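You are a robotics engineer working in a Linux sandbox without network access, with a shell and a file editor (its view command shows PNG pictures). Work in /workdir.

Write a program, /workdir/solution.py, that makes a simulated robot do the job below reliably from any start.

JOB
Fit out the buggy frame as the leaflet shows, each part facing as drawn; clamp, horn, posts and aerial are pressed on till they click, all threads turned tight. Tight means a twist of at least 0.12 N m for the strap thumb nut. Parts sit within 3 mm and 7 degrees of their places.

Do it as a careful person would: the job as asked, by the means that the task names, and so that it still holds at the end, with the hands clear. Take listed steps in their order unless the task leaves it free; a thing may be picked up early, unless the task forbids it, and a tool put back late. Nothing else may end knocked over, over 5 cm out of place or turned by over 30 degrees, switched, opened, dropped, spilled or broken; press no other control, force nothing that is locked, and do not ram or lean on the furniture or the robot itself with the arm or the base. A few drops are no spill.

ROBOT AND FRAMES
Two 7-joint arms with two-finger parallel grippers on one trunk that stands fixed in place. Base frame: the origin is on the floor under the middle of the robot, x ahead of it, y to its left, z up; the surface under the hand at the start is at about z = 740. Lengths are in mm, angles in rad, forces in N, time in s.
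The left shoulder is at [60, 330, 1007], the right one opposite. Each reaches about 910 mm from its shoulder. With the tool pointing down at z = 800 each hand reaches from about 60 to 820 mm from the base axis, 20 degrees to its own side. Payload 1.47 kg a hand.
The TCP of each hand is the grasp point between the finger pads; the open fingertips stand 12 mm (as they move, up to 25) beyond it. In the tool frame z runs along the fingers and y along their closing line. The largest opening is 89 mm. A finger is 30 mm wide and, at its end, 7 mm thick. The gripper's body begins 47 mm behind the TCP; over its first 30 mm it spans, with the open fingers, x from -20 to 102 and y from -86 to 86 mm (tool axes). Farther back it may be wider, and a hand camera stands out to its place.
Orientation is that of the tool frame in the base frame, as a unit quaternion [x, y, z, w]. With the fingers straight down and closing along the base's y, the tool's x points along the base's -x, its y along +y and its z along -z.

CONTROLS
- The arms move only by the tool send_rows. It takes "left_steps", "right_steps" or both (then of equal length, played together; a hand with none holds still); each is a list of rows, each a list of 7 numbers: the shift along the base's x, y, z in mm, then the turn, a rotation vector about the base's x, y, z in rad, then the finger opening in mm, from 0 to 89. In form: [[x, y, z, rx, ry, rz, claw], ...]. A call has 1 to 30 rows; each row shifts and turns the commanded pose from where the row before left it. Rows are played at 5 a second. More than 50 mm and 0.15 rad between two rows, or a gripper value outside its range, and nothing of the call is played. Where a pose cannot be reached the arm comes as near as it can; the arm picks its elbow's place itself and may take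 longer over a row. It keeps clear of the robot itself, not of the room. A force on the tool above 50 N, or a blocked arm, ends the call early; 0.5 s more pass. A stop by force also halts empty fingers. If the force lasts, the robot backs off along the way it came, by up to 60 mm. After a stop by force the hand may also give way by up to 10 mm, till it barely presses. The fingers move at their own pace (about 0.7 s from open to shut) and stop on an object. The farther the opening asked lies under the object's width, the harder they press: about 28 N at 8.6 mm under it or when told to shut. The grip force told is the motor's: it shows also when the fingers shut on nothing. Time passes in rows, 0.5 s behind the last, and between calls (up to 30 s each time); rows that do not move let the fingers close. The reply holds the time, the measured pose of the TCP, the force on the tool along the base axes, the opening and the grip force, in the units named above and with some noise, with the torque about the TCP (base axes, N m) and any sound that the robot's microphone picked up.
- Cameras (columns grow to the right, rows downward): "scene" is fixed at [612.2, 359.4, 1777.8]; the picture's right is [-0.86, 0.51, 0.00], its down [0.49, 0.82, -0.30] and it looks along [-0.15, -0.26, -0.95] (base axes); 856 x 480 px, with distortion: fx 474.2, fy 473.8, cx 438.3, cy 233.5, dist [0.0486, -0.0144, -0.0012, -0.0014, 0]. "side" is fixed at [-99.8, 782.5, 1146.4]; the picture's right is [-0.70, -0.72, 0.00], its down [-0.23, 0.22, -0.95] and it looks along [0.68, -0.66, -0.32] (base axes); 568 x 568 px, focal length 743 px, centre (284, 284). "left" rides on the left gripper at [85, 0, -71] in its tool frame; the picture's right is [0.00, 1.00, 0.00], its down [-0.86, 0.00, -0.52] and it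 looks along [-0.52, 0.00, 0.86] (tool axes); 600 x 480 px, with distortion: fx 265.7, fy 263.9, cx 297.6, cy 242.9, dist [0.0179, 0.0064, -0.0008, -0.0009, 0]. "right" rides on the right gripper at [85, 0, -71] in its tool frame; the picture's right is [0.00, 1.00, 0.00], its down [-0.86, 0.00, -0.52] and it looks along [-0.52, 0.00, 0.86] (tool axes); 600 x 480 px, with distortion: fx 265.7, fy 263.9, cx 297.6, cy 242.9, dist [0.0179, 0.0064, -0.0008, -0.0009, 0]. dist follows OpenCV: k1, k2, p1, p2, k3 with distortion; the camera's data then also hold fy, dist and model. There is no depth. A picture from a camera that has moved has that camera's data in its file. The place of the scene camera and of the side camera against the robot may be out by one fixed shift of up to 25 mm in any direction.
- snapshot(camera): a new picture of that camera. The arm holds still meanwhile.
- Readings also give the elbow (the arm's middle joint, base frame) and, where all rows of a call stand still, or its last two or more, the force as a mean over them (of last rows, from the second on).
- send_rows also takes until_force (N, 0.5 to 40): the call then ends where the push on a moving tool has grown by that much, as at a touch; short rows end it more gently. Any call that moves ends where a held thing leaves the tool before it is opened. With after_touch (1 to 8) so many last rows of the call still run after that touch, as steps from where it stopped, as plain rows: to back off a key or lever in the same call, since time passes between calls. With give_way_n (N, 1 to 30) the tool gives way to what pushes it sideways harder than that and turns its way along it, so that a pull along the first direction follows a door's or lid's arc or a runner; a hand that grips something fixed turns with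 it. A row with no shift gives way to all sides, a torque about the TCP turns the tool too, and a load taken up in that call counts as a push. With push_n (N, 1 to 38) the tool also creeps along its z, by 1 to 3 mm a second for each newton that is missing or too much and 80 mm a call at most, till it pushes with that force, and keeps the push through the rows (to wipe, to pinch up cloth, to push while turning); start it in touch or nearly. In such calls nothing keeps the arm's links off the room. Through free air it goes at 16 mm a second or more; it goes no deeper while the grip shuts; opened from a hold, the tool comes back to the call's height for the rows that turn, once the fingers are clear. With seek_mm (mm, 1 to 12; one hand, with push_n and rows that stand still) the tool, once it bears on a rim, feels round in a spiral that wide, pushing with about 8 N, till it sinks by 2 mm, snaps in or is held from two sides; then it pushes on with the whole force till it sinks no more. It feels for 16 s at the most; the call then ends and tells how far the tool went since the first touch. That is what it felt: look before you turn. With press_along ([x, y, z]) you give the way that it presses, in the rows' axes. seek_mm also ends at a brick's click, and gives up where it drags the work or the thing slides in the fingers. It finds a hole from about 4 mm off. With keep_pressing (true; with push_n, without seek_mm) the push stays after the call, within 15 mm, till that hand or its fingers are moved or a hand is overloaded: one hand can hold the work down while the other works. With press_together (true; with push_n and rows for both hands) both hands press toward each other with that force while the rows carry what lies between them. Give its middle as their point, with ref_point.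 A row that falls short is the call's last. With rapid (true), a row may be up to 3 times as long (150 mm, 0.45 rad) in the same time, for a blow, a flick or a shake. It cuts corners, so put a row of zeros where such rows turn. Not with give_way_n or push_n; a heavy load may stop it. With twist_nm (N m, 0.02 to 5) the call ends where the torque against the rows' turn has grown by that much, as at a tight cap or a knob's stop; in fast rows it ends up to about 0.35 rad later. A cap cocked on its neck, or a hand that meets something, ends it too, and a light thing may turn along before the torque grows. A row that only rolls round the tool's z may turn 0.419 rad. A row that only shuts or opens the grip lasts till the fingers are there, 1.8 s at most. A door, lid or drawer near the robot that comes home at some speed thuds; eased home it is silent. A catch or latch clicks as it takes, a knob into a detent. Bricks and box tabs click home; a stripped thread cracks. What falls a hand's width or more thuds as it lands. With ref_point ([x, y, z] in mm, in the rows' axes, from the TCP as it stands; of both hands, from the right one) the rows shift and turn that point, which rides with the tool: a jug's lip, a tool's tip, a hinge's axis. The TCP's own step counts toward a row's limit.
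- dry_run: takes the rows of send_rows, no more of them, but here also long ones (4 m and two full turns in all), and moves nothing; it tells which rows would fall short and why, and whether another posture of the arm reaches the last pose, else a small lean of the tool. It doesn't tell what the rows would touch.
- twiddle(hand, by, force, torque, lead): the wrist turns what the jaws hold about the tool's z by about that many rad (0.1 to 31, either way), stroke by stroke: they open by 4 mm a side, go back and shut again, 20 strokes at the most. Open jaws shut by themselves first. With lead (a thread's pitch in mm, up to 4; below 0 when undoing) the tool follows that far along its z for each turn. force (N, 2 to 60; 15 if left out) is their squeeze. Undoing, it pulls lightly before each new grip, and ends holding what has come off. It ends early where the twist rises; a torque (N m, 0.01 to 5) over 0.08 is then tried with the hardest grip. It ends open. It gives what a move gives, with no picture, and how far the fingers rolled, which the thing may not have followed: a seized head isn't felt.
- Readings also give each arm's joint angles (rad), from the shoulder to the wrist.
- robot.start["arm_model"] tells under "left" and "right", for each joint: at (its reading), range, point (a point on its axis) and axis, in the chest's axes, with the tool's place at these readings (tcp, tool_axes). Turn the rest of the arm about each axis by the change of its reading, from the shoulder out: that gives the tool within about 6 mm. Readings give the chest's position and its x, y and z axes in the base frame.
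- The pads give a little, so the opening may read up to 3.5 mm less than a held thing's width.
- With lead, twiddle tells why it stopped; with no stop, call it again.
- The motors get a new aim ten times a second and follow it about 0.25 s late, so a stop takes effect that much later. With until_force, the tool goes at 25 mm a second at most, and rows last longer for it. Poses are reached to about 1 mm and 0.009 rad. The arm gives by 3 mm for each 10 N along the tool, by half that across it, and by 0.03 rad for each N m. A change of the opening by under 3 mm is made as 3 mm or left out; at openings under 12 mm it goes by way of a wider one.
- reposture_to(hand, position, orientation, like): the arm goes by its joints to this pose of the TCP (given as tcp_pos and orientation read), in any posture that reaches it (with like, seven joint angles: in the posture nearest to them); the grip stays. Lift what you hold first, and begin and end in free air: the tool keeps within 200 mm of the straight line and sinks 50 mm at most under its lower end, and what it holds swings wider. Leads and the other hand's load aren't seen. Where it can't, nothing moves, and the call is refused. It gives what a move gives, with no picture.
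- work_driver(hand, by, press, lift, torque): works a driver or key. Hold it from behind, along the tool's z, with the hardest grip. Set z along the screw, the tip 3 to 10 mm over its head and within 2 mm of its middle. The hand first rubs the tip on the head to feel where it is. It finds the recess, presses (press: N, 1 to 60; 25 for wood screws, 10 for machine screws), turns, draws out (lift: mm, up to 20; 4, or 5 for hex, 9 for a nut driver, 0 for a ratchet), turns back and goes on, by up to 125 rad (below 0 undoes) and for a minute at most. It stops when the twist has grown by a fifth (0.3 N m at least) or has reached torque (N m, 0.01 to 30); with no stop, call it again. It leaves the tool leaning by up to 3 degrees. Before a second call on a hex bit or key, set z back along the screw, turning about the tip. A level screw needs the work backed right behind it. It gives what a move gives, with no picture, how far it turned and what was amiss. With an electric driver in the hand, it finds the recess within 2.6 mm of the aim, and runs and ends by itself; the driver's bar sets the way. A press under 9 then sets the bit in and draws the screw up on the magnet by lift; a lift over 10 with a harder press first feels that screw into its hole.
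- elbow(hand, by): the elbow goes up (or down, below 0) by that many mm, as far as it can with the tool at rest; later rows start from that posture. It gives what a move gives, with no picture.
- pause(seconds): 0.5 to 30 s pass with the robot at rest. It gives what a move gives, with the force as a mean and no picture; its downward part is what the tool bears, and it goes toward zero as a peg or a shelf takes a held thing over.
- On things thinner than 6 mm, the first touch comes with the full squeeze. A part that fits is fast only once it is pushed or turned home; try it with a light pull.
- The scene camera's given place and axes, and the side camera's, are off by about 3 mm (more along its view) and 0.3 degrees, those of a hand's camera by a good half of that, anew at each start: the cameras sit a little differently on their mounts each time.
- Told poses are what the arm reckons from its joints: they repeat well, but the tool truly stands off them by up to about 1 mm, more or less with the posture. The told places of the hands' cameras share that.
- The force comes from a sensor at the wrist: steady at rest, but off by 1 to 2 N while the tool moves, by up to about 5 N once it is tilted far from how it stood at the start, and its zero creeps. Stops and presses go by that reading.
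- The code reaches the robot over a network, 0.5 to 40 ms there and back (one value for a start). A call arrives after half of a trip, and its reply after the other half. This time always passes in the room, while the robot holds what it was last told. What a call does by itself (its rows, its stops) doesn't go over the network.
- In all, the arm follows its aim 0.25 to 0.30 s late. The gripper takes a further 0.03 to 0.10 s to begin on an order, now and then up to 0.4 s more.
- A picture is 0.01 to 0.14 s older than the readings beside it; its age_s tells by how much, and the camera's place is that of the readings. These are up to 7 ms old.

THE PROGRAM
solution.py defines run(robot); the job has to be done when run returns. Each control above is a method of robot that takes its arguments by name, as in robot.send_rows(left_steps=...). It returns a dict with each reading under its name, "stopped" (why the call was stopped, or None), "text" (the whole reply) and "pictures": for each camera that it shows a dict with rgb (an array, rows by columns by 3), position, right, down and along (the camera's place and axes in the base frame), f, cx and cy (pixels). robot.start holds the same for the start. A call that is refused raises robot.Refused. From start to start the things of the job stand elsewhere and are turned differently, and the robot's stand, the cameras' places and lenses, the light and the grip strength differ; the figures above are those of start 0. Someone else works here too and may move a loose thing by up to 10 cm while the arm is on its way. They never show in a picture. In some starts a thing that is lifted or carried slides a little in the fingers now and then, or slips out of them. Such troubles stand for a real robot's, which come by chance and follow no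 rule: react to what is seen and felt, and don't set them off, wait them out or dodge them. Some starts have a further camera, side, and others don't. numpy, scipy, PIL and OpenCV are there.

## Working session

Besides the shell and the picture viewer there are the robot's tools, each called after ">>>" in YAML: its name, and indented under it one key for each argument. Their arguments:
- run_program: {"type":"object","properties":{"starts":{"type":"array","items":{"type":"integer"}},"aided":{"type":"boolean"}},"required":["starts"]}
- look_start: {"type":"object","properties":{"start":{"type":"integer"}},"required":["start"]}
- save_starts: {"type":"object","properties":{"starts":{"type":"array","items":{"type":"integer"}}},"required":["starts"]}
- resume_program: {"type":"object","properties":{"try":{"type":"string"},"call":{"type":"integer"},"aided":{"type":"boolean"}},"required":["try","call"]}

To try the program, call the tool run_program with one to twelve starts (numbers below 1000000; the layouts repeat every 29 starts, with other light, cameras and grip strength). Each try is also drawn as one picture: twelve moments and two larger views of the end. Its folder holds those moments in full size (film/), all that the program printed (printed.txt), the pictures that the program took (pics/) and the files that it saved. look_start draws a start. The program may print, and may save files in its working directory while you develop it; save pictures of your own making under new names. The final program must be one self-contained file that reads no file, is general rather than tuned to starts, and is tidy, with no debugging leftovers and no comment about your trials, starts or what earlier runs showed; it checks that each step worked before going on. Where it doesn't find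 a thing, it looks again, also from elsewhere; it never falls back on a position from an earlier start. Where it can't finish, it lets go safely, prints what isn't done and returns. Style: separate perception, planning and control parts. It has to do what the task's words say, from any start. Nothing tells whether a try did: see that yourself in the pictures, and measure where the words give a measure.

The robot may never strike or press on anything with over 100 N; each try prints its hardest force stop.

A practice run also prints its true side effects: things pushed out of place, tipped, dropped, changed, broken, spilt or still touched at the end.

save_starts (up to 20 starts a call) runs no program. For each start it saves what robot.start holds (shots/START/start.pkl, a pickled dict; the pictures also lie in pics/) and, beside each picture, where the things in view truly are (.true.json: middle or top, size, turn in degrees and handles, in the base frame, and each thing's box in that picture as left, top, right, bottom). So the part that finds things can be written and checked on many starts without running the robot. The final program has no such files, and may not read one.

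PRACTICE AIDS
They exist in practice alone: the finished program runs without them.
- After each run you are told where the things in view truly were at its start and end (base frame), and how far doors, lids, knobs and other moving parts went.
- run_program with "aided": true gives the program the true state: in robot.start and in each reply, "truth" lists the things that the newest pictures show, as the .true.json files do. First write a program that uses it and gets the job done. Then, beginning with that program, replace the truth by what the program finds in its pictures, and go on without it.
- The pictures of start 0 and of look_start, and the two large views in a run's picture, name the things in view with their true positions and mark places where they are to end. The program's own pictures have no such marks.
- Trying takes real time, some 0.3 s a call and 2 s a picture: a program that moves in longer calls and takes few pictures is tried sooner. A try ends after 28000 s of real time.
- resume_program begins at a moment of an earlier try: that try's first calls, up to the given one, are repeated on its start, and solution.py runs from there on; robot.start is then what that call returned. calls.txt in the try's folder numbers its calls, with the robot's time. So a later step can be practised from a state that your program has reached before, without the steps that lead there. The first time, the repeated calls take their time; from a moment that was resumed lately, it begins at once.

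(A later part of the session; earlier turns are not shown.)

```bash
cd /workdir; diff dev/final_v3.py dev/final_v4.py
```

```text
410,411c410,413
<     "tall stay": Kind(stay_solids("blue", 52), "blue", [-Z, X], 2, [((0, 0, 40), X, 5)], [((-2.5, 0, 45), Y, 84)]),
<     "short stay": Kind(stay_solids("red", 38), "red", [-Z, X], 2, [((0, 0, 27), X, 5)], [((-2.5, 0, 31), Y, 84)]),
---
>     "tall stay": Kind(stay_solids("blue", 52), "blue", [-Z, X, Z], 2, [((0, 0, 40), X, 5)],
>                       [((-2.5, 0, 45), Y, 84), ((-2.5, 0, 26), Z, 52), ((0, 0, 10), X, 5)]),
>     "short stay": Kind(stay_solids("red", 38), "red", [-Z, X, Z], 2, [((0, 0, 27), X, 5)],
>                        [((-2.5, 0, 31), Y, 84), ((-2.5, 0, 19), Z, 38), ((0, 0, 10), X, 5)]),
937a940,951
> def freely_fitted(name, starts, views, others, level):
>     """The best fit, at any lean and height over the table, from some poses to start at."""
>     best = Thing(name, starts[0])
>     for start in starts:
>         thing = Thing(name, start)
>         for _ in range(2):
>             thing = judged(thing, views, others, LEANING, True)
>         if thing.score > best.score and carry(thing.place, thing.kind.shape.corners)[:, 2].min() > level - 1.5:
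>             best = thing
>     return best
> 
> 
940c954
<     shape, best, tilts = lying.kind.shape, lying, [np.zeros(3)]
---
>     shape, tilts = lying.kind.shape, [np.zeros(3)]
943,950c957,975
<     for start, tilt in itertools.product((lying.place, triangulated(lying, views)), tilts):
<         thing = Thing(lying.name, turned(start, tilt, carry(start, shape.middle)))
<         for _ in range(2):
<             thing = judged(thing, views, others, LEANING, True)
<         lowest = carry(thing.place, shape.corners)[:, 2].min()
<         if thing.score > max(best.score, lying.score + 0.04) and lowest > level - 1.5:
<             best = thing
<     return best if best is lying else likeliest(best, best.lookalikes(), views, others, LEANING)
---
>     starts = [turned(start, tilt, carry(start, shape.middle))
>               for start in (lying.place, triangulated(lying, views)) for tilt in tilts]
>     best = freely_fitted(lying.name, starts, views, others, level)
>     return likeliest(best, best.lookalikes(), views, others, LEANING) if best.score > lying.score + 0.04 else lying
> 
> 
> def perched(poor, views, others, level):
>     """A thing that was fitted poorly, or a pose on top of others near there that the views show clearly."""
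>     kind, shape, best = poor.kind, poor.kind.shape, Thing(poor.name)
>     yaws = np.linspace(0, 2 * np.pi, int(2 * shape.radius / shape.grain) + 1, endpoint=False)
>     starts = [likeness(shape, [kind.resting(down, *poor.middle[:2], level + rise, yaw) for yaw in yaws], view, 40)[1]
>               for down, rise, view in itertools.product(kind.rests, (16, 34), views[:2])]
>     while (better := freely_fitted(poor.name, starts, views, others, level)).score > best.score + 0.02:
>         best, stride = better, 0.2 * shape.radius * better.place[:3, shape.lengthwise]
>         starts = [shifted(turned(best.place, angle * Z, best.middle), way * stride)
>                   for angle, way in itertools.product((-0.22, 0, 0.22), (-1, 0, 1))]
>     if best.score < max(0.62, poor.score + 0.08):
>         return poor
>     return likeliest(best, best.lookalikes(), views, others, LEANING)
1207a1233,1238
>     def open_space(self, thing):
>         """For each cell, how far the bare table reaches all round it, if a thing is thought away."""
>         free = self.bare * ROUGH.shrunk(self.top, 12) * (self.unknown <= self.level)
>         free[ROUGH.heights(self.bodies(thing), self.level) > self.level] = 0
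>         return cv2.distanceTransform(free, cv2.DIST_L2, 5) * ROUGH.cell
> 
1225a1257,1258
>             if best.score < 0.6 and (self.ground(thing) * ROUGH.around(thing.middle, 45)).max() > self.level + 10:
>                 best = perched(best, views, others, self.level)
1228c1261
<         thing.place, thing.score = best.place, best.score
---
>         thing.place, thing.score = thing.nearest(best.place), best.score
1400c1433
<     for point, square, _ in kind.pinches:
---
>     for point, square, _ in [*kind.pinches, *(kind.spares if thing.fallen else [])]:
1591,1593c1624
<         free = scene.bare * ROUGH.shrunk(scene.top, 12) * (scene.unknown <= scene.level)
<         free[ROUGH.heights(scene.bodies(self.thing), scene.level) > scene.level] = 0
<         room = cv2.distanceTransform(free, cv2.DIST_L2, 5) * ROUGH.cell - max(self.thing.kind.shape.radius, 22)
---
>         room = scene.open_space(self.thing) - max(self.thing.kind.shape.radius, 22)
1701a1733,1769
> def better_places(scene, terrain, thing):
>     """The shifts by which a thing can slide over the table, first those that leave most room to grip it."""
>     space, skin, choices = scene.open_space(thing), few_points(*thing.body, 400), []
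>     grips = [(place @ grip, width) for place in thing.kind.variants(thing.place)[:4]
>              for grip, width, _ in square_grips(thing.name) + square_grips(thing.name, True)
>              if (place @ grip)[2, 2] < -0.99]
>     tools, widths = np.reshape([tool for tool, _ in grips], (-1, 4, 4)), np.array([width for _, width in grips])
>     for way in turn(np.outer(np.arange(24) * np.pi / 12, Z)) @ X:
>         shifts = np.outer([0, 4, 8, 12, 16, *range(20, 121, 10)], way)
>         rubbing = (terrain.heights[FINE.index(skin + shifts[:, None])] > skin[:, 2] + 2).mean(1)
>         for shift in shifts[np.cumprod(rubbing < rubbing[0] + 0.03) > 0][2:]:
>             room = min(space[ROUGH.index(thing.middle + shift)], thing.kind.shape.radius + 35)
>             if room > 15:
>                 room += 10 * min(terrain.admits(tools + pose(shift) - np.eye(4), widths, 6, tight=True).sum(), 6)
>                 choices.append((0.05 * np.linalg.norm(shift) + 0.2 * shift[0] - room, shift))
>     return [shift for _, shift in sorted(choices, key=lambda choice: choice[0])]
> 
> 
> def way_out(hands, scene, thing):
>     """How to drag a thing that cannot be gripped to a better place: a hand, its pose on the thing, and a shift."""
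>     terrain, skin = Terrain(scene, thing), few_points(*thing.body, 400)
>     top = skin[skin[:, 2] > skin[:, 2].max() - 1.5]
>     point = top[np.linalg.norm(top - thing.middle, axis=1).argmin()]
>     for shift, lean, hand in itertools.product(better_places(scene, terrain, thing)[:60:3], (0, 0.25, 0.5), hands):
>         outward = unit(np.cross(point - hand.arm.shoulder, Z))
>         tools = np.array([tool_pose(point + 12 * lean * Z, yaw, lean * outward) @ pose(-fingertip(0) * Z)
>                           for yaw in np.arange(12) * np.pi / 6])
>         costs = hand.arm.misgivings(tools) + np.abs(hand.arm.solve(tools)[0] - hand.angles).max(1)
>         for step in [50 * Z, shift + 50 * Z, *np.outer(np.linspace(0, 1, 9), shift)]:
>             there = tools + pose(step) - np.eye(4)
>             fingers, body = terrain.clearances(there, 0, terrain.near, terrain.wide)
>             costs[(fingers < 0.8) | (body < 5) | ~hand.arm.solve(there)[1]] = np.inf
>         if np.isfinite(costs.min()):
>             return hand, tools[costs.argmin()], shift
>     return None
> 
> 
2040a2109,2110
>             if not self.scene.top[ROUGH.index(thing.middle)]:  # the floor beyond the table's edge looks dark, too
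>                 thing.score *= 0.6
2107a2178,2192
>             self.drag(thing)
>         raise Mishap(f"there is no way to take the {thing.name} to its seat from where it was")
> 
>     def drag(self, thing):
>         """Draws a hemmed-in thing into the open with the tips of the shut fingers, to be looked for anew."""
>         try:
>             if way := thing.score > 0.48 and way_out(self.hands.values(), self.scene, thing):
>                 hand, tool, shift = way
>                 self.travel(hand, shifted(tool, 50 * Z), 0)
>                 hand.go(shifted(tool, 8 * Z))
>                 if hand.feel(shifted(tool, -6 * Z), 3, 1.5):
>                     hand.play(between(hand.tool, shifted(hand.tool, shift), step=4), push_n=5)
>                     thing.place = shifted(thing.place, shift)
>                 hand.go(shifted(hand.tool, 50 * Z), step=12)
>         finally:
2109d2193
<         raise Mishap(f"there is no way to take the {thing.name} to its seat")
2129a2214
>         self.scene.forget(thing)
```

>>> run_program:
  starts: [233,234,235,236,237,238,239,240,241,242]
  aided: false

```text
start 233: the program ran to its end; ended at 1151 s after 650 calls; force stops 0; side effects: none; picture: runs/060_start233/film.png
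truly, at the start (base frame, mm): buggy motor middle [833.0, 364.0, 758.0], turned 89.0 degrees; speed controller middle [370.0, 271.0, 751.0], turned -37.0 degrees; receiver middle [437.0, 260.0, 749.0], turned 170.0 degrees; steering servo middle [360.0, -138.0, 762.0], turned -55.0 degrees; drive pack middle [389.0, 171.0, 751.0], turned -28.0 degrees; pack strap middle [444.0, -63.0, 749.0], turned -84.0 degrees; front buffer middle [544.0, 280.0, 749.0], turned -97.0 degrees; buffer brace middle [364.0, -25.0, 748.0], turned 67.0 degrees; short red damper stay middle [640.0, -200.0, 767.0], turned -92.0 degrees; tall blue damper stay middle [639.0, -256.0, 774.0], turned -92.0 degrees; motor clamp middle [459.0, 364.0, 748.0], turned -150.0 degrees; strap thumb nut middle [357.0, -245.0, 746.0], turned 149.0 degrees; body post middle [528.0, -195.0, 778.0], turned -92.0 degrees; strap thumb nut middle [777.0, -207.0, 746.0], turned 180.0 degrees; body post middle [526.0, -255.0, 778.0], turned -92.0 degrees; servo horn middle [376.0, 55.0, 746.0], turned 135.0 degrees
truly, at the end (base frame, mm): buggy motor middle [620.0, 123.0, 762.0], turned -90.0 degrees; speed controller middle [617.0, 63.0, 755.0], turned 90.0 degrees; receiver middle [617.0, 21.0, 753.0], turned 90.0 degrees; steering servo middle [617.0, -23.0, 766.0], turned -90.0 degrees; drive pack middle [543.0, 51.0, 755.0], turned -90.0 degrees; pack strap middle [543.0, 50.0, 776.0], turned 90.0 degrees; front buffer middle [581.0, -138.0, 753.0], turned -90.0 degrees; buffer brace middle [581.0, -135.0, 770.0], turned -90.0 degrees; short red damper stay middle [581.0, -77.0, 789.0], turned -90.0 degrees; tall blue damper stay middle [581.0, 181.0, 796.0], turned 90.0 degrees; motor clamp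 middle [619.0, 117.0, 767.0], turned -90.0 degrees; strap thumb nut middle [543.0, -27.0, 779.0], turned 165.0 degrees; body post middle [609.0, -135.0, 797.0], turned 74.0 degrees; strap thumb nut middle [543.0, 129.0, 779.0], turned 82.0 degrees; body post middle [553.0, -135.0, 797.0], turned -106.0 degrees; servo horn middle [608.0, -33.0, 791.0], turned -88.0 degrees
horn: the horn is not home
All parts are fitted.

start 234: the program ran to its end; ended at 1059 s after 585 calls; force stops 0; side effects: none; picture: runs/060_start234/film.png
truly, at the start (base frame, mm): buggy motor middle [835.0, 135.0, 758.0], turned 49.0 degrees; speed controller middle [471.0, 152.0, 751.0], turned 175.0 degrees; receiver middle [562.0, 224.0, 749.0], turned 117.0 degrees; steering servo middle [345.0, -397.0, 762.0], turned 101.0 degrees; drive pack middle [428.0, 45.0, 751.0], turned -84.0 degrees; pack strap middle [431.0, -195.0, 749.0], turned 82.0 degrees; front buffer middle [330.0, -34.0, 749.0], turned 173.0 degrees; buffer brace middle [367.0, -205.0, 748.0], turned -14.0 degrees; short red damper stay middle [665.0, -382.0, 767.0], turned -94.0 degrees; tall blue damper stay middle [661.0, -438.0, 774.0], turned -94.0 degrees; motor clamp middle [353.0, 85.0, 748.0], turned -156.0 degrees; strap thumb nut middle [314.0, -137.0, 746.0], turned -30.0 degrees; body post middle [553.0, -372.0, 778.0], turned -94.0 degrees; strap thumb nut middle [441.0, -337.0, 746.0], turned -30.0 degrees; body post middle [549.0, -432.0, 778.0], turned -94.0 degrees; servo horn middle [476.0, -319.0, 746.0], turned 178.0 degrees
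truly, at the end (base frame, mm): buggy motor middle [615.0, -15.0, 762.0], turned -91.0 degrees; speed controller middle [613.0, -75.0, 755.0], turned 89.0 degrees; receiver middle [612.0, -117.0, 753.0], turned 89.0 degrees; steering servo middle [612.0, -160.0, 766.0], turned -91.0 degrees; drive pack middle [539.0, -86.0, 755.0], turned 89.0 degrees; pack strap middle [539.0, -86.0, 776.0], turned -91.0 degrees; front buffer middle [574.0, -275.0, 753.0], turned -91.0 degrees; buffer brace middle [574.0, -273.0, 770.0], turned 89.0 degrees; short red damper stay middle [575.0, -214.0, 789.0], turned 89.0 degrees; tall blue damper stay middle [578.0, 43.0, 796.0], turned 89.0 degrees; motor clamp middle [615.0, -21.0, 767.0], turned 89.0 degrees; strap thumb nut middle [539.0, -8.0, 779.0], turned 82.0 degrees; body post middle [602.0, -273.0, 797.0], turned 71.0 degrees; strap thumb nut middle [537.0, -164.0, 779.0], turned -20.0 degrees; body post middle [546.0, -272.0, 797.0], turned -67.0 degrees; servo horn middle [602.0, -170.0, 791.0], turned -90.0 degrees
tall stay: the tall stay moved in the fingers
All parts are fitted.

start 235: the program ran to its end; ended at 1177 s after 657 calls; force stops 0; side effects: none; picture: runs/060_start235/film.png
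truly, at the start (base frame, mm): buggy motor middle [452.0, 378.0, 758.0], turned 171.0 degrees; speed controller middle [514.0, 314.0, 751.0], turned 4.0 degrees; receiver middle [293.0, 73.0, 749.0], turned -170.0 degrees; steering servo middle [290.0, -114.0, 762.0], turned -6.0 degrees; drive pack middle [335.0, 238.0, 751.0], turned -168.0 degrees; pack strap middle [362.0, -3.0, 749.0], turned -95.0 degrees; front buffer middle [732.0, 379.0, 749.0], turned 60.0 degrees; buffer brace middle [298.0, -18.0, 748.0], turned -20.0 degrees; short red damper stay middle [592.0, -152.0, 767.0], turned -86.0 degrees; tall blue damper stay middle [596.0, -208.0, 774.0], turned -86.0 degrees; motor clamp middle [314.0, 385.0, 748.0], turned 51.0 degrees; strap thumb nut middle [771.0, -198.0, 746.0], turned -63.0 degrees; body post middle [481.0, -158.0, 778.0], turned -86.0 degrees; strap thumb nut middle [399.0, -178.0, 748.0], turned 150.0 degrees; body post middle [484.0, -218.0, 778.0], turned -86.0 degrees; servo horn middle [683.0, -209.0, 746.0], turned -69.0 degrees
truly, at the end (base frame, mm): buggy motor middle [569.0, 181.0, 762.0], turned -94.0 degrees; speed controller middle [563.0, 121.0, 755.0], turned -93.0 degrees; receiver middle [561.0, 79.0, 753.0], turned 87.0 degrees; steering servo middle [558.0, 36.0, 766.0], turned -93.0 degrees; drive pack middle [489.0, 114.0, 755.0], turned 87.0 degrees; pack strap middle [489.0, 113.0, 776.0], turned -93.0 degrees; front buffer middle [514.0, -77.0, 753.0], turned -94.0 degrees; buffer brace middle [515.0, -74.0, 770.0], turned 86.0 degrees; short red damper stay middle [519.0, -17.0, 789.0], turned -93.0 degrees; tall blue damper stay middle [534.0, 241.0, 796.0], turned 86.0 degrees; motor clamp middle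 [568.0, 175.0, 767.0], turned 87.0 degrees; strap thumb nut middle [493.0, 191.0, 779.0], turned -80.0 degrees; body post middle [543.0, -76.0, 797.0], turned 152.0 degrees; strap thumb nut middle [484.0, 36.0, 779.0], turned -94.0 degrees; body post middle [487.0, -73.0, 797.0], turned 121.0 degrees; servo horn middle [549.0, 27.0, 791.0], turned -97.0 degrees
motor: the motor is not where it was
motor: the motor is not home
aerial: the aerial moved in the fingers
All parts are fitted.

start 236: the program ran to its end; ended at 1307 s after 767 calls; force stops 0; side effects: none; picture: runs/060_start236/film.png
truly, at the start (base frame, mm): buggy motor middle [484.0, 304.0, 763.0], turned 162.0 degrees; speed controller middle [350.0, 114.0, 751.0], turned 75.0 degrees; receiver middle [372.0, -35.0, 749.0], turned 77.0 degrees; steering servo middle [343.0, -89.0, 762.0], turned 110.0 degrees; drive pack middle [440.0, 90.0, 751.0], turned -86.0 degrees; pack strap middle [438.0, -97.0, 749.0], turned -90.0 degrees; front buffer middle [475.0, 205.0, 749.0], turned -95.0 degrees; buffer brace middle [359.0, -215.0, 748.0], turned -28.0 degrees; short red damper stay middle [630.0, -242.0, 767.0], turned -89.0 degrees; tall blue damper stay middle [631.0, -298.0, 774.0], turned -89.0 degrees; motor clamp middle [358.0, 213.0, 748.0], turned -12.0 degrees; strap thumb nut middle [783.0, -350.0, 746.0], turned -179.0 degrees; body post middle [518.0, -241.0, 778.0], turned -89.0 degrees; strap thumb nut middle [380.0, -312.0, 746.0], turned 126.0 degrees; body post middle [519.0, -301.0, 778.0], turned -89.0 degrees; servo horn middle [753.0, -248.0, 746.0], turned 83.0 degrees
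truly, at the end (base frame, mm): buggy motor middle [620.0, 81.0, 762.0], turned -90.0 degrees; speed controller middle [616.0, 20.0, 755.0], turned 90.0 degrees; receiver middle [615.0, -22.0, 753.0], turned 90.0 degrees; steering servo middle [615.0, -65.0, 766.0], turned -91.0 degrees; drive pack middle [541.0, 9.0, 755.0], turned 90.0 degrees; pack strap middle [542.0, 10.0, 776.0], turned -90.0 degrees; front buffer middle [578.0, -180.0, 753.0], turned -91.0 degrees; buffer brace middle [578.0, -178.0, 770.0], turned 89.0 degrees; short red damper stay middle [578.0, -119.0, 789.0], turned -91.0 degrees; tall blue damper stay middle [580.0, 139.0, 796.0], turned -91.0 degrees; motor clamp middle [618.0, 74.0, 767.0], turned -91.0 degrees; strap thumb nut middle [542.0, 87.0, 779.0], turned -165.0 degrees; body post middle [605.0, -178.0, 797.0], turned -14.0 degrees; strap thumb nut middle [541.0, -69.0, 779.0], turned -27.0 degrees; body post middle [549.0, -177.0, 797.0], turned -16.0 degrees; servo horn middle [606.0, -75.0, 791.0], turned -90.0 degrees
motor: the motor is not where it was
pack: the fingers missed the pack
nut: the fingers missed the nut
short stay: the short stay moved in the fingers
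post: the post moved in the fingers
post: the post is no longer square in the fingers
aerial: the aerial slipped
All parts are fitted.

start 237: the program ran to its end; ended at 2471 s after 1614 calls; force stops 0; side effects: none; picture: runs/060_start237/film.png
truly, at the start (base frame, mm): buggy motor middle [485.0, 250.0, 758.0], turned -53.0 degrees; speed controller middle [746.0, 294.0, 751.0], turned 60.0 degrees; receiver middle [424.0, 166.0, 749.0], turned -30.0 degrees; steering servo middle [359.0, -273.0, 762.0], turned -166.0 degrees; drive pack middle [344.0, 150.0, 751.0], turned -76.0 degrees; pack strap middle [444.0, -103.0, 749.0], turned -93.0 degrees; front buffer middle [491.0, 330.0, 749.0], turned 85.0 degrees; buffer brace middle [359.0, -111.0, 748.0], turned 144.0 degrees; short red damper stay middle [650.0, -253.0, 767.0], turned -90.0 degrees; tall blue damper stay middle [650.0, -309.0, 774.0], turned -90.0 degrees; motor clamp middle [443.0, 82.0, 748.0], turned 23.0 degrees; strap thumb nut middle [340.0, 34.0, 746.0], turned -115.0 degrees; body post middle [538.0, -251.0, 778.0], turned -90.0 degrees; strap thumb nut middle [428.0, -251.0, 746.0], turned -65.0 degrees; body post middle [538.0, -311.0, 778.0], turned -90.0 degrees; servo horn middle [567.0, -219.0, 746.0], turned -1.0 degrees
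truly, at the end (base frame, mm): buggy motor middle [615.0, 83.0, 762.0], turned -90.0 degrees; speed controller middle [614.0, 22.0, 755.0], turned -90.0 degrees; receiver middle [614.0, -20.0, 753.0], turned 90.0 degrees; steering servo middle [614.0, -63.0, 766.0], turned -89.0 degrees; drive pack middle [540.0, 10.0, 755.0], turned 90.0 degrees; pack strap middle [540.0, 11.0, 776.0], turned -90.0 degrees; front buffer middle [578.0, -178.0, 753.0], turned -90.0 degrees; buffer brace middle [577.0, -176.0, 770.0], turned 90.0 degrees; short red damper stay middle [577.0, -118.0, 789.0], turned 90.0 degrees; tall blue damper stay middle [577.0, 140.0, 796.0], turned -90.0 degrees; motor clamp middle [616.0, 76.0, 767.0], turned 90.0 degrees; strap thumb nut middle [540.0, 88.0, 779.0], turned -106.0 degrees; body post middle [606.0, -176.0, 797.0], turned 120.0 degrees; strap thumb nut middle [540.0, -68.0, 779.0], turned -60.0 degrees; body post middle [550.0, -176.0, 797.0], turned -121.0 degrees; servo horn middle [605.0, -73.0, 791.0], turned -93.0 degrees
receiver: the receiver is no longer square in the fingers
motor: the motor is not home
horn: the horn is not home
horn: the horn is not home
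horn: the horn is not home
horn: the horn is not home
horn: the horn is not home
horn: the horn is not home
horn: the horn is not home
short stay: the short stay slipped
short stay: there is no way to take the short stay to its seat from where it was
short stay: the short stay moved in the fingers
short stay: the short stay moved in the fingers
aerial: the aerial moved in the fingers
aerial: the aerial moved in the fingers
short stay: the short stay leans
All parts are fitted.

start 238: the program ran to its end; ended at 1509 s after 929 calls; force stops 0; side effects: none; picture: runs/060_start238/film.png
truly, at the start (base frame, mm): buggy motor middle [766.0, 420.0, 760.0], turned -108.0 degrees; speed controller middle [453.0, 297.0, 751.0], turned 101.0 degrees; receiver middle [483.0, -31.0, 749.0], turned -170.0 degrees; steering servo middle [414.0, 46.0, 762.0], turned -90.0 degrees; drive pack middle [482.0, 82.0, 751.0], turned -94.0 degrees; pack strap middle [390.0, -269.0, 749.0], turned 97.0 degrees; front buffer middle [601.0, 364.0, 749.0], turned 111.0 degrees; buffer brace middle [471.0, -113.0, 748.0], turned -135.0 degrees; short red damper stay middle [807.0, -220.0, 767.0], turned -89.0 degrees; tall blue damper stay middle [809.0, -276.0, 774.0], turned -89.0 degrees; motor clamp middle [631.0, 270.0, 748.0], turned 51.0 degrees; strap thumb nut middle [579.0, -198.0, 746.0], turned -25.0 degrees; body post middle [695.0, -221.0, 778.0], turned -89.0 degrees; strap thumb nut middle [402.0, -107.0, 746.0], turned 90.0 degrees; body post middle [697.0, -281.0, 778.0], turned -89.0 degrees; servo horn middle [518.0, -174.0, 746.0], turned 68.0 degrees
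truly, at the end (base frame, mm): buggy motor middle [664.0, 129.0, 762.0], turned -91.0 degrees; speed controller middle [661.0, 69.0, 755.0], turned -91.0 degrees; receiver middle [660.0, 26.0, 753.0], turned -91.0 degrees; steering servo middle [659.0, -16.0, 766.0], turned -91.0 degrees; drive pack middle [587.0, 59.0, 755.0], turned 89.0 degrees; pack strap middle [587.0, 59.0, 776.0], turned -91.0 degrees; front buffer middle [621.0, -131.0, 753.0], turned -91.0 degrees; buffer brace middle [620.0, -128.0, 770.0], turned -91.0 degrees; short red damper stay middle [621.0, -71.0, 789.0], turned -91.0 degrees; tall blue damper stay middle [627.0, 188.0, 796.0], turned -91.0 degrees; motor clamp middle [664.0, 123.0, 767.0], turned -91.0 degrees; strap thumb nut middle [585.0, -20.0, 779.0], turned 154.0 degrees; body post middle [648.0, -129.0, 797.0], turned 138.0 degrees; strap thumb nut middle [588.0, 136.0, 779.0], turned 92.0 degrees; body post middle [592.0, -128.0, 797.0], turned 74.0 degrees; servo horn middle [650.0, -26.0, 791.0], turned -91.0 degrees
motor: the motor is not home
pack: the pack is no longer square in the fingers
short stay: the short stay moved in the fingers
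short stay: the short stay is not home
tall stay: the tall stay leans
All parts are fitted.

start 239: the program ran to its end; ended at 1488 s after 837 calls; force stops 0; side effects: none; picture: runs/060_start239/film.png
truly, at the start (base frame, mm): buggy motor middle [475.0, 410.0, 758.0], turned 92.0 degrees; speed controller middle [559.0, 428.0, 751.0], turned -11.0 degrees; receiver middle [500.0, 321.0, 749.0], turned -175.0 degrees; steering servo middle [522.0, -220.0, 762.0], turned 103.0 degrees; drive pack middle [512.0, 190.0, 751.0], turned -90.0 degrees; pack strap middle [535.0, -9.0, 749.0], turned -86.0 degrees; front buffer middle [622.0, 315.0, 749.0], turned -91.0 degrees; buffer brace middle [451.0, -2.0, 748.0], turned 22.0 degrees; short red damper stay middle [750.0, -153.0, 767.0], turned -90.0 degrees; tall blue damper stay middle [750.0, -209.0, 774.0], turned -90.0 degrees; motor clamp middle [439.0, 239.0, 748.0], turned 52.0 degrees; strap thumb nut middle [443.0, -98.0, 746.0], turned 112.0 degrees; body post middle [638.0, -151.0, 778.0], turned -90.0 degrees; strap thumb nut middle [487.0, -134.0, 746.0], turned 78.0 degrees; body post middle [638.0, -211.0, 778.0], turned -90.0 degrees; servo horn middle [875.0, -267.0, 746.0], turned -30.0 degrees
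truly, at the end (base frame, mm): buggy motor middle [718.0, 180.0, 762.0], turned -91.0 degrees; speed controller middle [716.0, 119.0, 755.0], turned -91.0 degrees; receiver middle [714.0, 77.0, 753.0], turned 89.0 degrees; steering servo middle [713.0, 34.0, 766.0], turned -92.0 degrees; drive pack middle [641.0, 109.0, 755.0], turned 89.0 degrees; pack strap middle [641.0, 109.0, 776.0], turned -92.0 degrees; front buffer middle [674.0, -80.0, 753.0], turned -92.0 degrees; buffer brace middle [675.0, -78.0, 770.0], turned 88.0 degrees; short red damper stay middle [676.0, -19.0, 789.0], turned -92.0 degrees; tall blue damper stay middle [682.0, 240.0, 796.0], turned 89.0 degrees; motor clamp middle [719.0, 174.0, 767.0], turned -92.0 degrees; strap thumb nut middle [643.0, 188.0, 779.0], turned 32.0 degrees; body post middle [702.0, -78.0, 797.0], turned 179.0 degrees; strap thumb nut middle [639.0, 32.0, 779.0], turned -94.0 degrees; body post middle [646.0, -77.0, 797.0], turned 146.0 degrees; servo horn middle [704.0, 24.0, 791.0], turned -90.0 degrees
servo: the servo is not home
servo: the servo is not home
motor: the motor is not home
All parts are fitted.

start 240: the program ran to its end; ended at 1176 s after 658 calls; force stops 0; side effects: none; picture: runs/060_start240/film.png
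truly, at the start (base frame, mm): buggy motor middle [473.0, 221.0, 758.0], turned 107.0 degrees; speed controller middle [486.0, 131.0, 751.0], turned -100.0 degrees; receiver middle [822.0, 99.0, 749.0], turned -178.0 degrees; steering servo middle [464.0, -425.0, 762.0], turned 164.0 degrees; drive pack middle [433.0, -20.0, 751.0], turned -21.0 degrees; pack strap middle [384.0, -376.0, 749.0], turned -92.0 degrees; front buffer middle [586.0, 141.0, 749.0], turned -84.0 degrees; buffer brace middle [422.0, -250.0, 748.0], turned 92.0 degrees; short red damper stay middle [709.0, -335.0, 767.0], turned -89.0 degrees; tall blue damper stay middle [710.0, -391.0, 774.0], turned -89.0 degrees; motor clamp middle [608.0, 222.0, 748.0], turned 162.0 degrees; strap thumb nut middle [472.0, -328.0, 746.0], turned -171.0 degrees; body post middle [597.0, -335.0, 778.0], turned -89.0 degrees; strap thumb nut middle [396.0, -186.0, 746.0], turned 0.0 degrees; body post middle [598.0, -395.0, 778.0], turned -89.0 degrees; servo horn middle [412.0, -91.0, 746.0], turned 94.0 degrees
truly, at the end (base frame, mm): buggy motor middle [669.0, -26.0, 762.0], turned -89.0 degrees; speed controller middle [669.0, -86.0, 755.0], turned -88.0 degrees; receiver middle [670.0, -129.0, 753.0], turned 91.0 degrees; steering servo middle [670.0, -172.0, 766.0], turned -88.0 degrees; drive pack middle [595.0, -101.0, 755.0], turned -88.0 degrees; pack strap middle [595.0, -100.0, 776.0], turned 92.0 degrees; front buffer middle [638.0, -288.0, 753.0], turned -89.0 degrees; buffer brace middle [638.0, -285.0, 770.0], turned 91.0 degrees; short red damper stay middle [636.0, -227.0, 789.0], turned -88.0 degrees; tall blue damper stay middle [629.0, 30.0, 796.0], turned -89.0 degrees; motor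 clamp middle [669.0, -33.0, 767.0], turned -88.0 degrees; strap thumb nut middle [597.0, -178.0, 779.0], turned -174.0 degrees; body post middle [666.0, -285.0, 797.0], turned 20.0 degrees; strap thumb nut middle [593.0, -23.0, 779.0], turned 57.0 degrees; body post middle [610.0, -286.0, 797.0], turned -133.0 degrees; servo horn middle [662.0, -182.0, 791.0], turned -87.0 degrees
motor: the motor is not home
aerial: the aerial moved in the fingers
All parts are fitted.

start 241: the program ran to its end; ended at 1308 s after 751 calls; force stops 0; side effects: none; picture: runs/060_start241/film.png
truly, at the start (base frame, mm): buggy motor middle [757.0, 237.0, 758.0], turned -9.0 degrees; speed controller middle [493.0, 347.0, 751.0], turned -124.0 degrees; receiver middle [349.0, 83.0, 749.0], turned -17.0 degrees; steering servo middle [373.0, -279.0, 762.0], turned 154.0 degrees; drive pack middle [423.0, 96.0, 751.0], turned -95.0 degrees; pack strap middle [451.0, -110.0, 749.0], turned -95.0 degrees; front buffer middle [568.0, 279.0, 749.0], turned 178.0 degrees; buffer brace middle [378.0, -37.0, 748.0], turned 45.0 degrees; short red damper stay middle [642.0, -241.0, 767.0], turned -91.0 degrees; tall blue damper stay middle [641.0, -297.0, 774.0], turned -91.0 degrees; motor clamp middle [425.0, 263.0, 748.0], turned 116.0 degrees; strap thumb nut middle [436.0, -425.0, 746.0], turned -160.0 degrees; body post middle [530.0, -237.0, 778.0], turned -91.0 degrees; strap thumb nut middle [569.0, -350.0, 746.0], turned -135.0 degrees; body post middle [528.0, -297.0, 778.0], turned -91.0 degrees; servo horn middle [501.0, -369.0, 746.0], turned -54.0 degrees
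truly, at the end (base frame, mm): buggy motor middle [618.0, 90.0, 762.0], turned -92.0 degrees; speed controller middle [614.0, 29.0, 755.0], turned -92.0 degrees; receiver middle [613.0, -12.0, 753.0], turned -92.0 degrees; steering servo middle [610.0, -56.0, 766.0], turned -93.0 degrees; drive pack middle [540.0, 21.0, 755.0], turned 88.0 degrees; pack strap middle [540.0, 20.0, 776.0], turned -92.0 degrees; front buffer middle [571.0, -169.0, 753.0], turned -92.0 degrees; buffer brace middle [571.0, -167.0, 770.0], turned 88.0 degrees; short red damper stay middle [573.0, -109.0, 789.0], turned 88.0 degrees; tall blue damper stay middle [583.0, 148.0, 796.0], turned 88.0 degrees; motor clamp middle [618.0, 83.0, 767.0], turned 88.0 degrees; strap thumb nut middle [543.0, 98.0, 779.0], turned -64.0 degrees; body post middle [598.0, -168.0, 797.0], turned -33.0 degrees; strap thumb nut middle [537.0, -58.0, 779.0], turned 23.0 degrees; body post middle [542.0, -166.0, 797.0], turned -77.0 degrees; servo horn middle [601.0, -65.0, 791.0], turned -93.0 degrees
motor: the motor is not home
tall stay: the tall stay moved in the fingers
aerial: the aerial is no longer square in the fingers
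aerial: the aerial slipped
aerial: the aerial does not click
All parts are fitted.

start 242: the program ran to its end; ended at 1117 s after 636 calls; force stops 0; side effects: none; picture: runs/060_start242/film.png
truly, at the start (base frame, mm): buggy motor middle [759.0, 246.0, 758.0], turned 57.0 degrees; speed controller middle [549.0, 410.0, 751.0], turned -2.0 degrees; receiver middle [425.0, 240.0, 749.0], turned 165.0 degrees; steering servo middle [393.0, 77.0, 762.0], turned -102.0 degrees; drive pack middle [462.0, 131.0, 751.0], turned -82.0 degrees; pack strap middle [485.0, -48.0, 749.0], turned -89.0 degrees; front buffer middle [435.0, 339.0, 749.0], turned -135.0 degrees; buffer brace middle [401.0, -20.0, 748.0], turned -177.0 degrees; short red damper stay middle [726.0, -209.0, 767.0], turned -97.0 degrees; tall blue damper stay middle [720.0, -265.0, 774.0], turned -97.0 degrees; motor clamp middle [558.0, 316.0, 748.0], turned -47.0 degrees; strap thumb nut middle [456.0, -243.0, 746.0], turned -178.0 degrees; body post middle [615.0, -194.0, 778.0], turned -97.0 degrees; strap thumb nut middle [417.0, -173.0, 746.0], turned -58.0 degrees; body post middle [608.0, -254.0, 778.0], turned -97.0 degrees; servo horn middle [753.0, -24.0, 746.0], turned -95.0 degrees
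truly, at the end (base frame, mm): buggy motor middle [670.0, 128.0, 762.0], turned -91.0 degrees; speed controller middle [668.0, 67.0, 755.0], turned -91.0 degrees; receiver middle [667.0, 25.0, 753.0], turned -91.0 degrees; steering servo middle [667.0, -18.0, 766.0], turned -91.0 degrees; drive pack middle [594.0, 56.0, 755.0], turned 89.0 degrees; pack strap middle [594.0, 56.0, 776.0], turned -91.0 degrees; front buffer middle [629.0, -132.0, 753.0], turned -91.0 degrees; buffer brace middle [629.0, -130.0, 770.0], turned 89.0 degrees; short red damper stay middle [629.0, -72.0, 789.0], turned -91.0 degrees; tall blue damper stay middle [634.0, 186.0, 796.0], turned -91.0 degrees; motor clamp middle [671.0, 121.0, 767.0], turned -91.0 degrees; strap thumb nut middle [595.0, 135.0, 779.0], turned -69.0 degrees; body post middle [656.0, -131.0, 797.0], turned 172.0 degrees; strap thumb nut middle [592.0, -21.0, 779.0], turned -46.0 degrees; body post middle [600.0, -130.0, 797.0], turned -145.0 degrees; servo horn middle [657.0, -28.0, 791.0], turned -90.0 degrees
All parts are fitted.
```

```bash
cd /workdir; cmp solution.py dev/final_v4.py && echo same; cat dev/ends.py; ls runs/060_start237 runs/060_start237/film; python3 dev/ends.py 060
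```

```text
same
"""ends.py RUN: for each start, the crop round the aerial's seat in the last hand pictures"""
import sys,glob,json,os,numpy as np,cv2
tiles=[]
for d in sorted(glob.glob(f'runs/{sys.argv[1]}_start*')):
    pics=sorted(glob.glob(d+'/pics/*.png'),key=lambda p:int(os.path.basename(p).split('_')[0]))[-3:]
    row=[cv2.resize(cv2.imread(p),(400,320),interpolation=cv2.INTER_AREA) for p in (pics[0],pics[2])]
    im=np.hstack(row); cv2.putText(im,d[-3:],(4,24),0,0.8,(0,255,255),2); tiles.append(im)
if len(tiles)%2: tiles.append(tiles[0]*0)
cv2.imwrite('out/ends.png',np.vstack([np.hstack(tiles[i:i+2]) for i in range(0,len(tiles),2)]))
runs/060_start237:
calls.txt
film
film.png
pics
printed.txt
solution.py

runs/060_start237/film:
00_0s.png
01_53s.png
02_134s.png
03_218s.png
04_358s.png
05_554s.png
06_857s.png
07_1056s.png
08_1302s.png
09_1670s.png
10_2055s.png
11_2471s.png
```

View /workdir/out/ends.png

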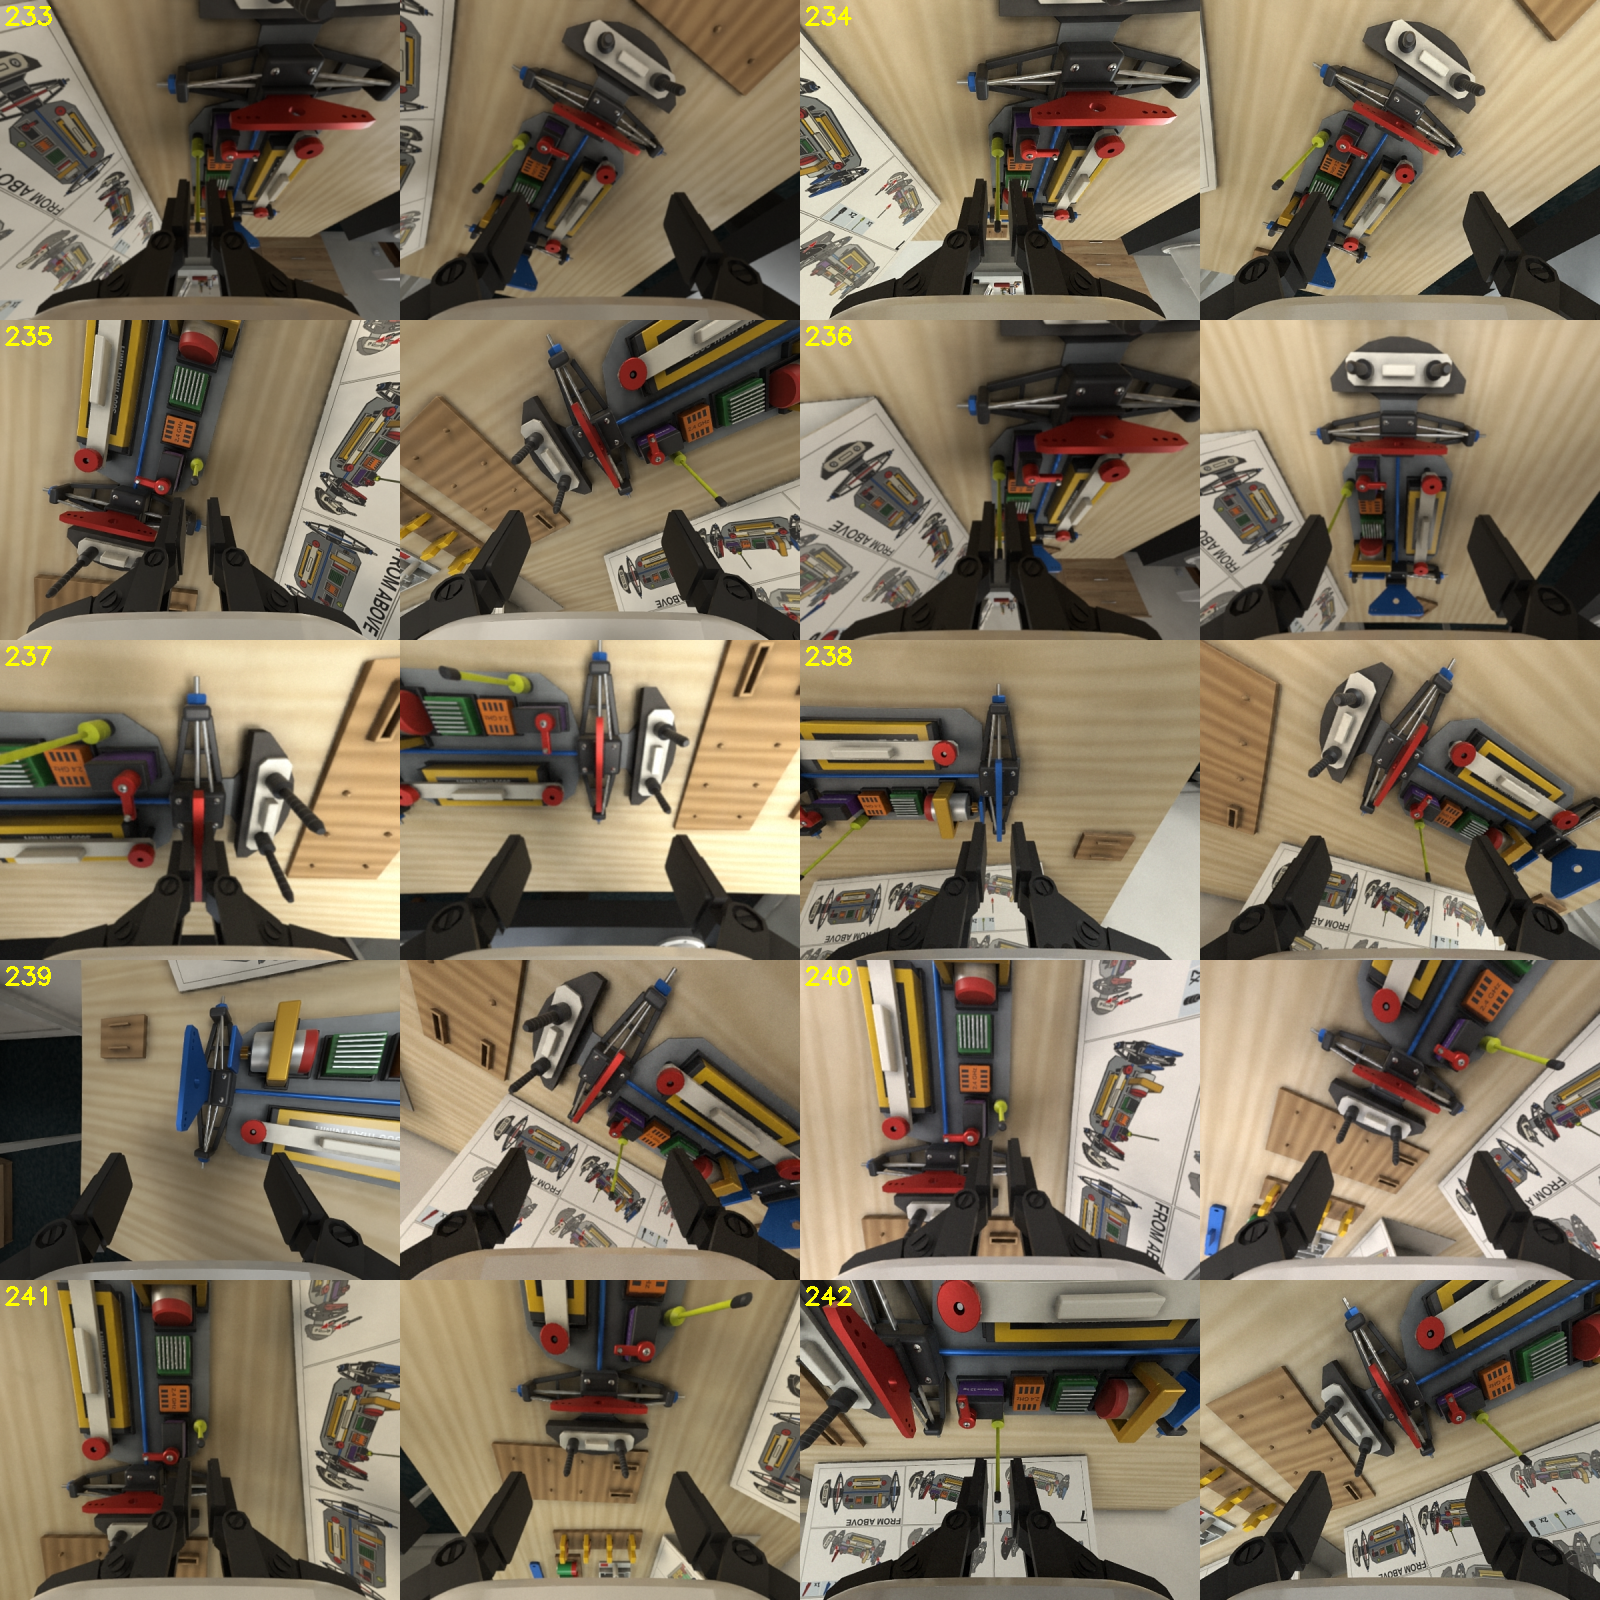

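```bash
cd /workdir; cat runs/060_start237/printed.txt | head -30; sed -n 1,5p runs/060_start237/calls.txt | cut -c1-250; ls runs/060_start237/pics | wc -l; cat dev/offl.py; grep -n "STEPS" -A28 dev/src/b_models.py | head -60
```

```text
receiver: the receiver is no longer square in the fingers
motor: the motor is not home
horn: the horn is not home
horn: the horn is not home
horn: the horn is not home
horn: the horn is not home
horn: the horn is not home
horn: the horn is not home
horn: the horn is not home
short stay: the short stay slipped
short stay: there is no way to take the short stay to its seat from where it was
short stay: the short stay moved in the fingers
short stay: the short stay moved in the fingers
aerial: the aerial moved in the fingers
aerial: the aerial moved in the fingers
short stay: the short stay leans
All parts are fitted.
1 1.4 s elbow
2 8.0 s send_rows
3 12.7 s send_rows
4 14.2 s send_rows
5 14.3 s snapshot
716
"""views from a final run's pictures"""
from lib import *
def pics(run): return sorted(glob.glob(f'/workdir/runs/{run}/pics/*.png'),key=lambda p:int(os.path.basename(p).split('_')[0]))
def tool_of(p):
    cam=pose(p['position'],Rotation.from_matrix(np.array([p['right'],p['down'],p['along']]).T).as_matrix())
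    return cam@inverse(TOLD)
TOLD=pose((85, 0, -70.7), turn(-0.5433 * Y) @ turn(np.pi / 2 * Z))
class Run:
    def __init__(s,run):
        s.P=[p for p in pics(run) if not os.path.basename(p).startswith('000')]; s.cams={'left':Camera(),'right':Camera()}; s.survey=[]
        for side in s.cams:
            own=[s.view(int(os.path.basename(p).split('_')[0])) for p in s.P[:12] if side in p]
            s.cams[side].calibrate(own); s.survey+=own
    def view(s,n,opening=88.8):
        path=next(p for p in s.P if int(os.path.basename(p).split('_')[0])==n); p=loadpic(path)
        return View(p,s.cams['left' if 'left' in path else 'right'],tool_of(p),opening)
226:STEPS = [
227-    Step("servo", pose((73, 36, 3.9)), 6.2),
228-    Step("receiver", pose((30, 36, 3.9)), 6.2),
229-    Step("controller", pose((-12, 36, 3.9)), 6.2),
230-    Step("motor", pose((-66, 38, 21.7), np.array([Z, -Y, X]).T), 8.0),
231-    Step("pack", pose((0, -38, 3.9)), 7.3),
232-    Step("horn", pose((83, 36, 41.6)), 5.6, "click", (0, 0, 13)),
233-    Step("clamp", pose((-66, 38, 3.9)), 6.5, "click", (0, 0, 45.7)),
234-    Step("buffer", pose((186, 0, 3.9)), 31.2),
235-    Step("strap", pose((0, -38, 27.3)), 12.0),
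236-    Step("brace", pose((186, 0, 21.8)), 13.3),
237-    Step("nut", pose((78, -38, 32.7)), 7.0, "thread"),
238-    Step("nut", pose((-78, -38, 32.7)), 7.0, "thread"),
239-    Step("tall stay", pose((-128.5, 0, 29.9)), 8.2),
240-    Step("short stay", pose((128.5, 0, 29.9)), 8.2),
241-    Step("post", pose((186, 28, 26.7)), 8.4, "click"),
242-    Step("post", pose((186, -28, 26.7)), 8.4, "click"),
243-    Step("aerial", pose((58, 63, 11.6)), 6.6, "click"),
244-]
245-
246-
247-def finger_outline(half_width, tip, cut):
248-    return [(-half_width, -38), (half_width, -38), (half_width, tip - cut), (half_width - cut, tip),
249-            (cut - half_width, tip), (-half_width, tip - cut)]
250-
251-
252-# A finger has its origin at the tip of its pad's face; a knuckle swings about the x axis.
253-FINGER = Shape([slab("finger", finger_outline(14.4, -1.8, 1.7), -0.1, 1.9, axis=1),
254-                slab("finger", finger_outline(15.9, -0.7, 2.4), 1.9, 6.7, axis=1),
```

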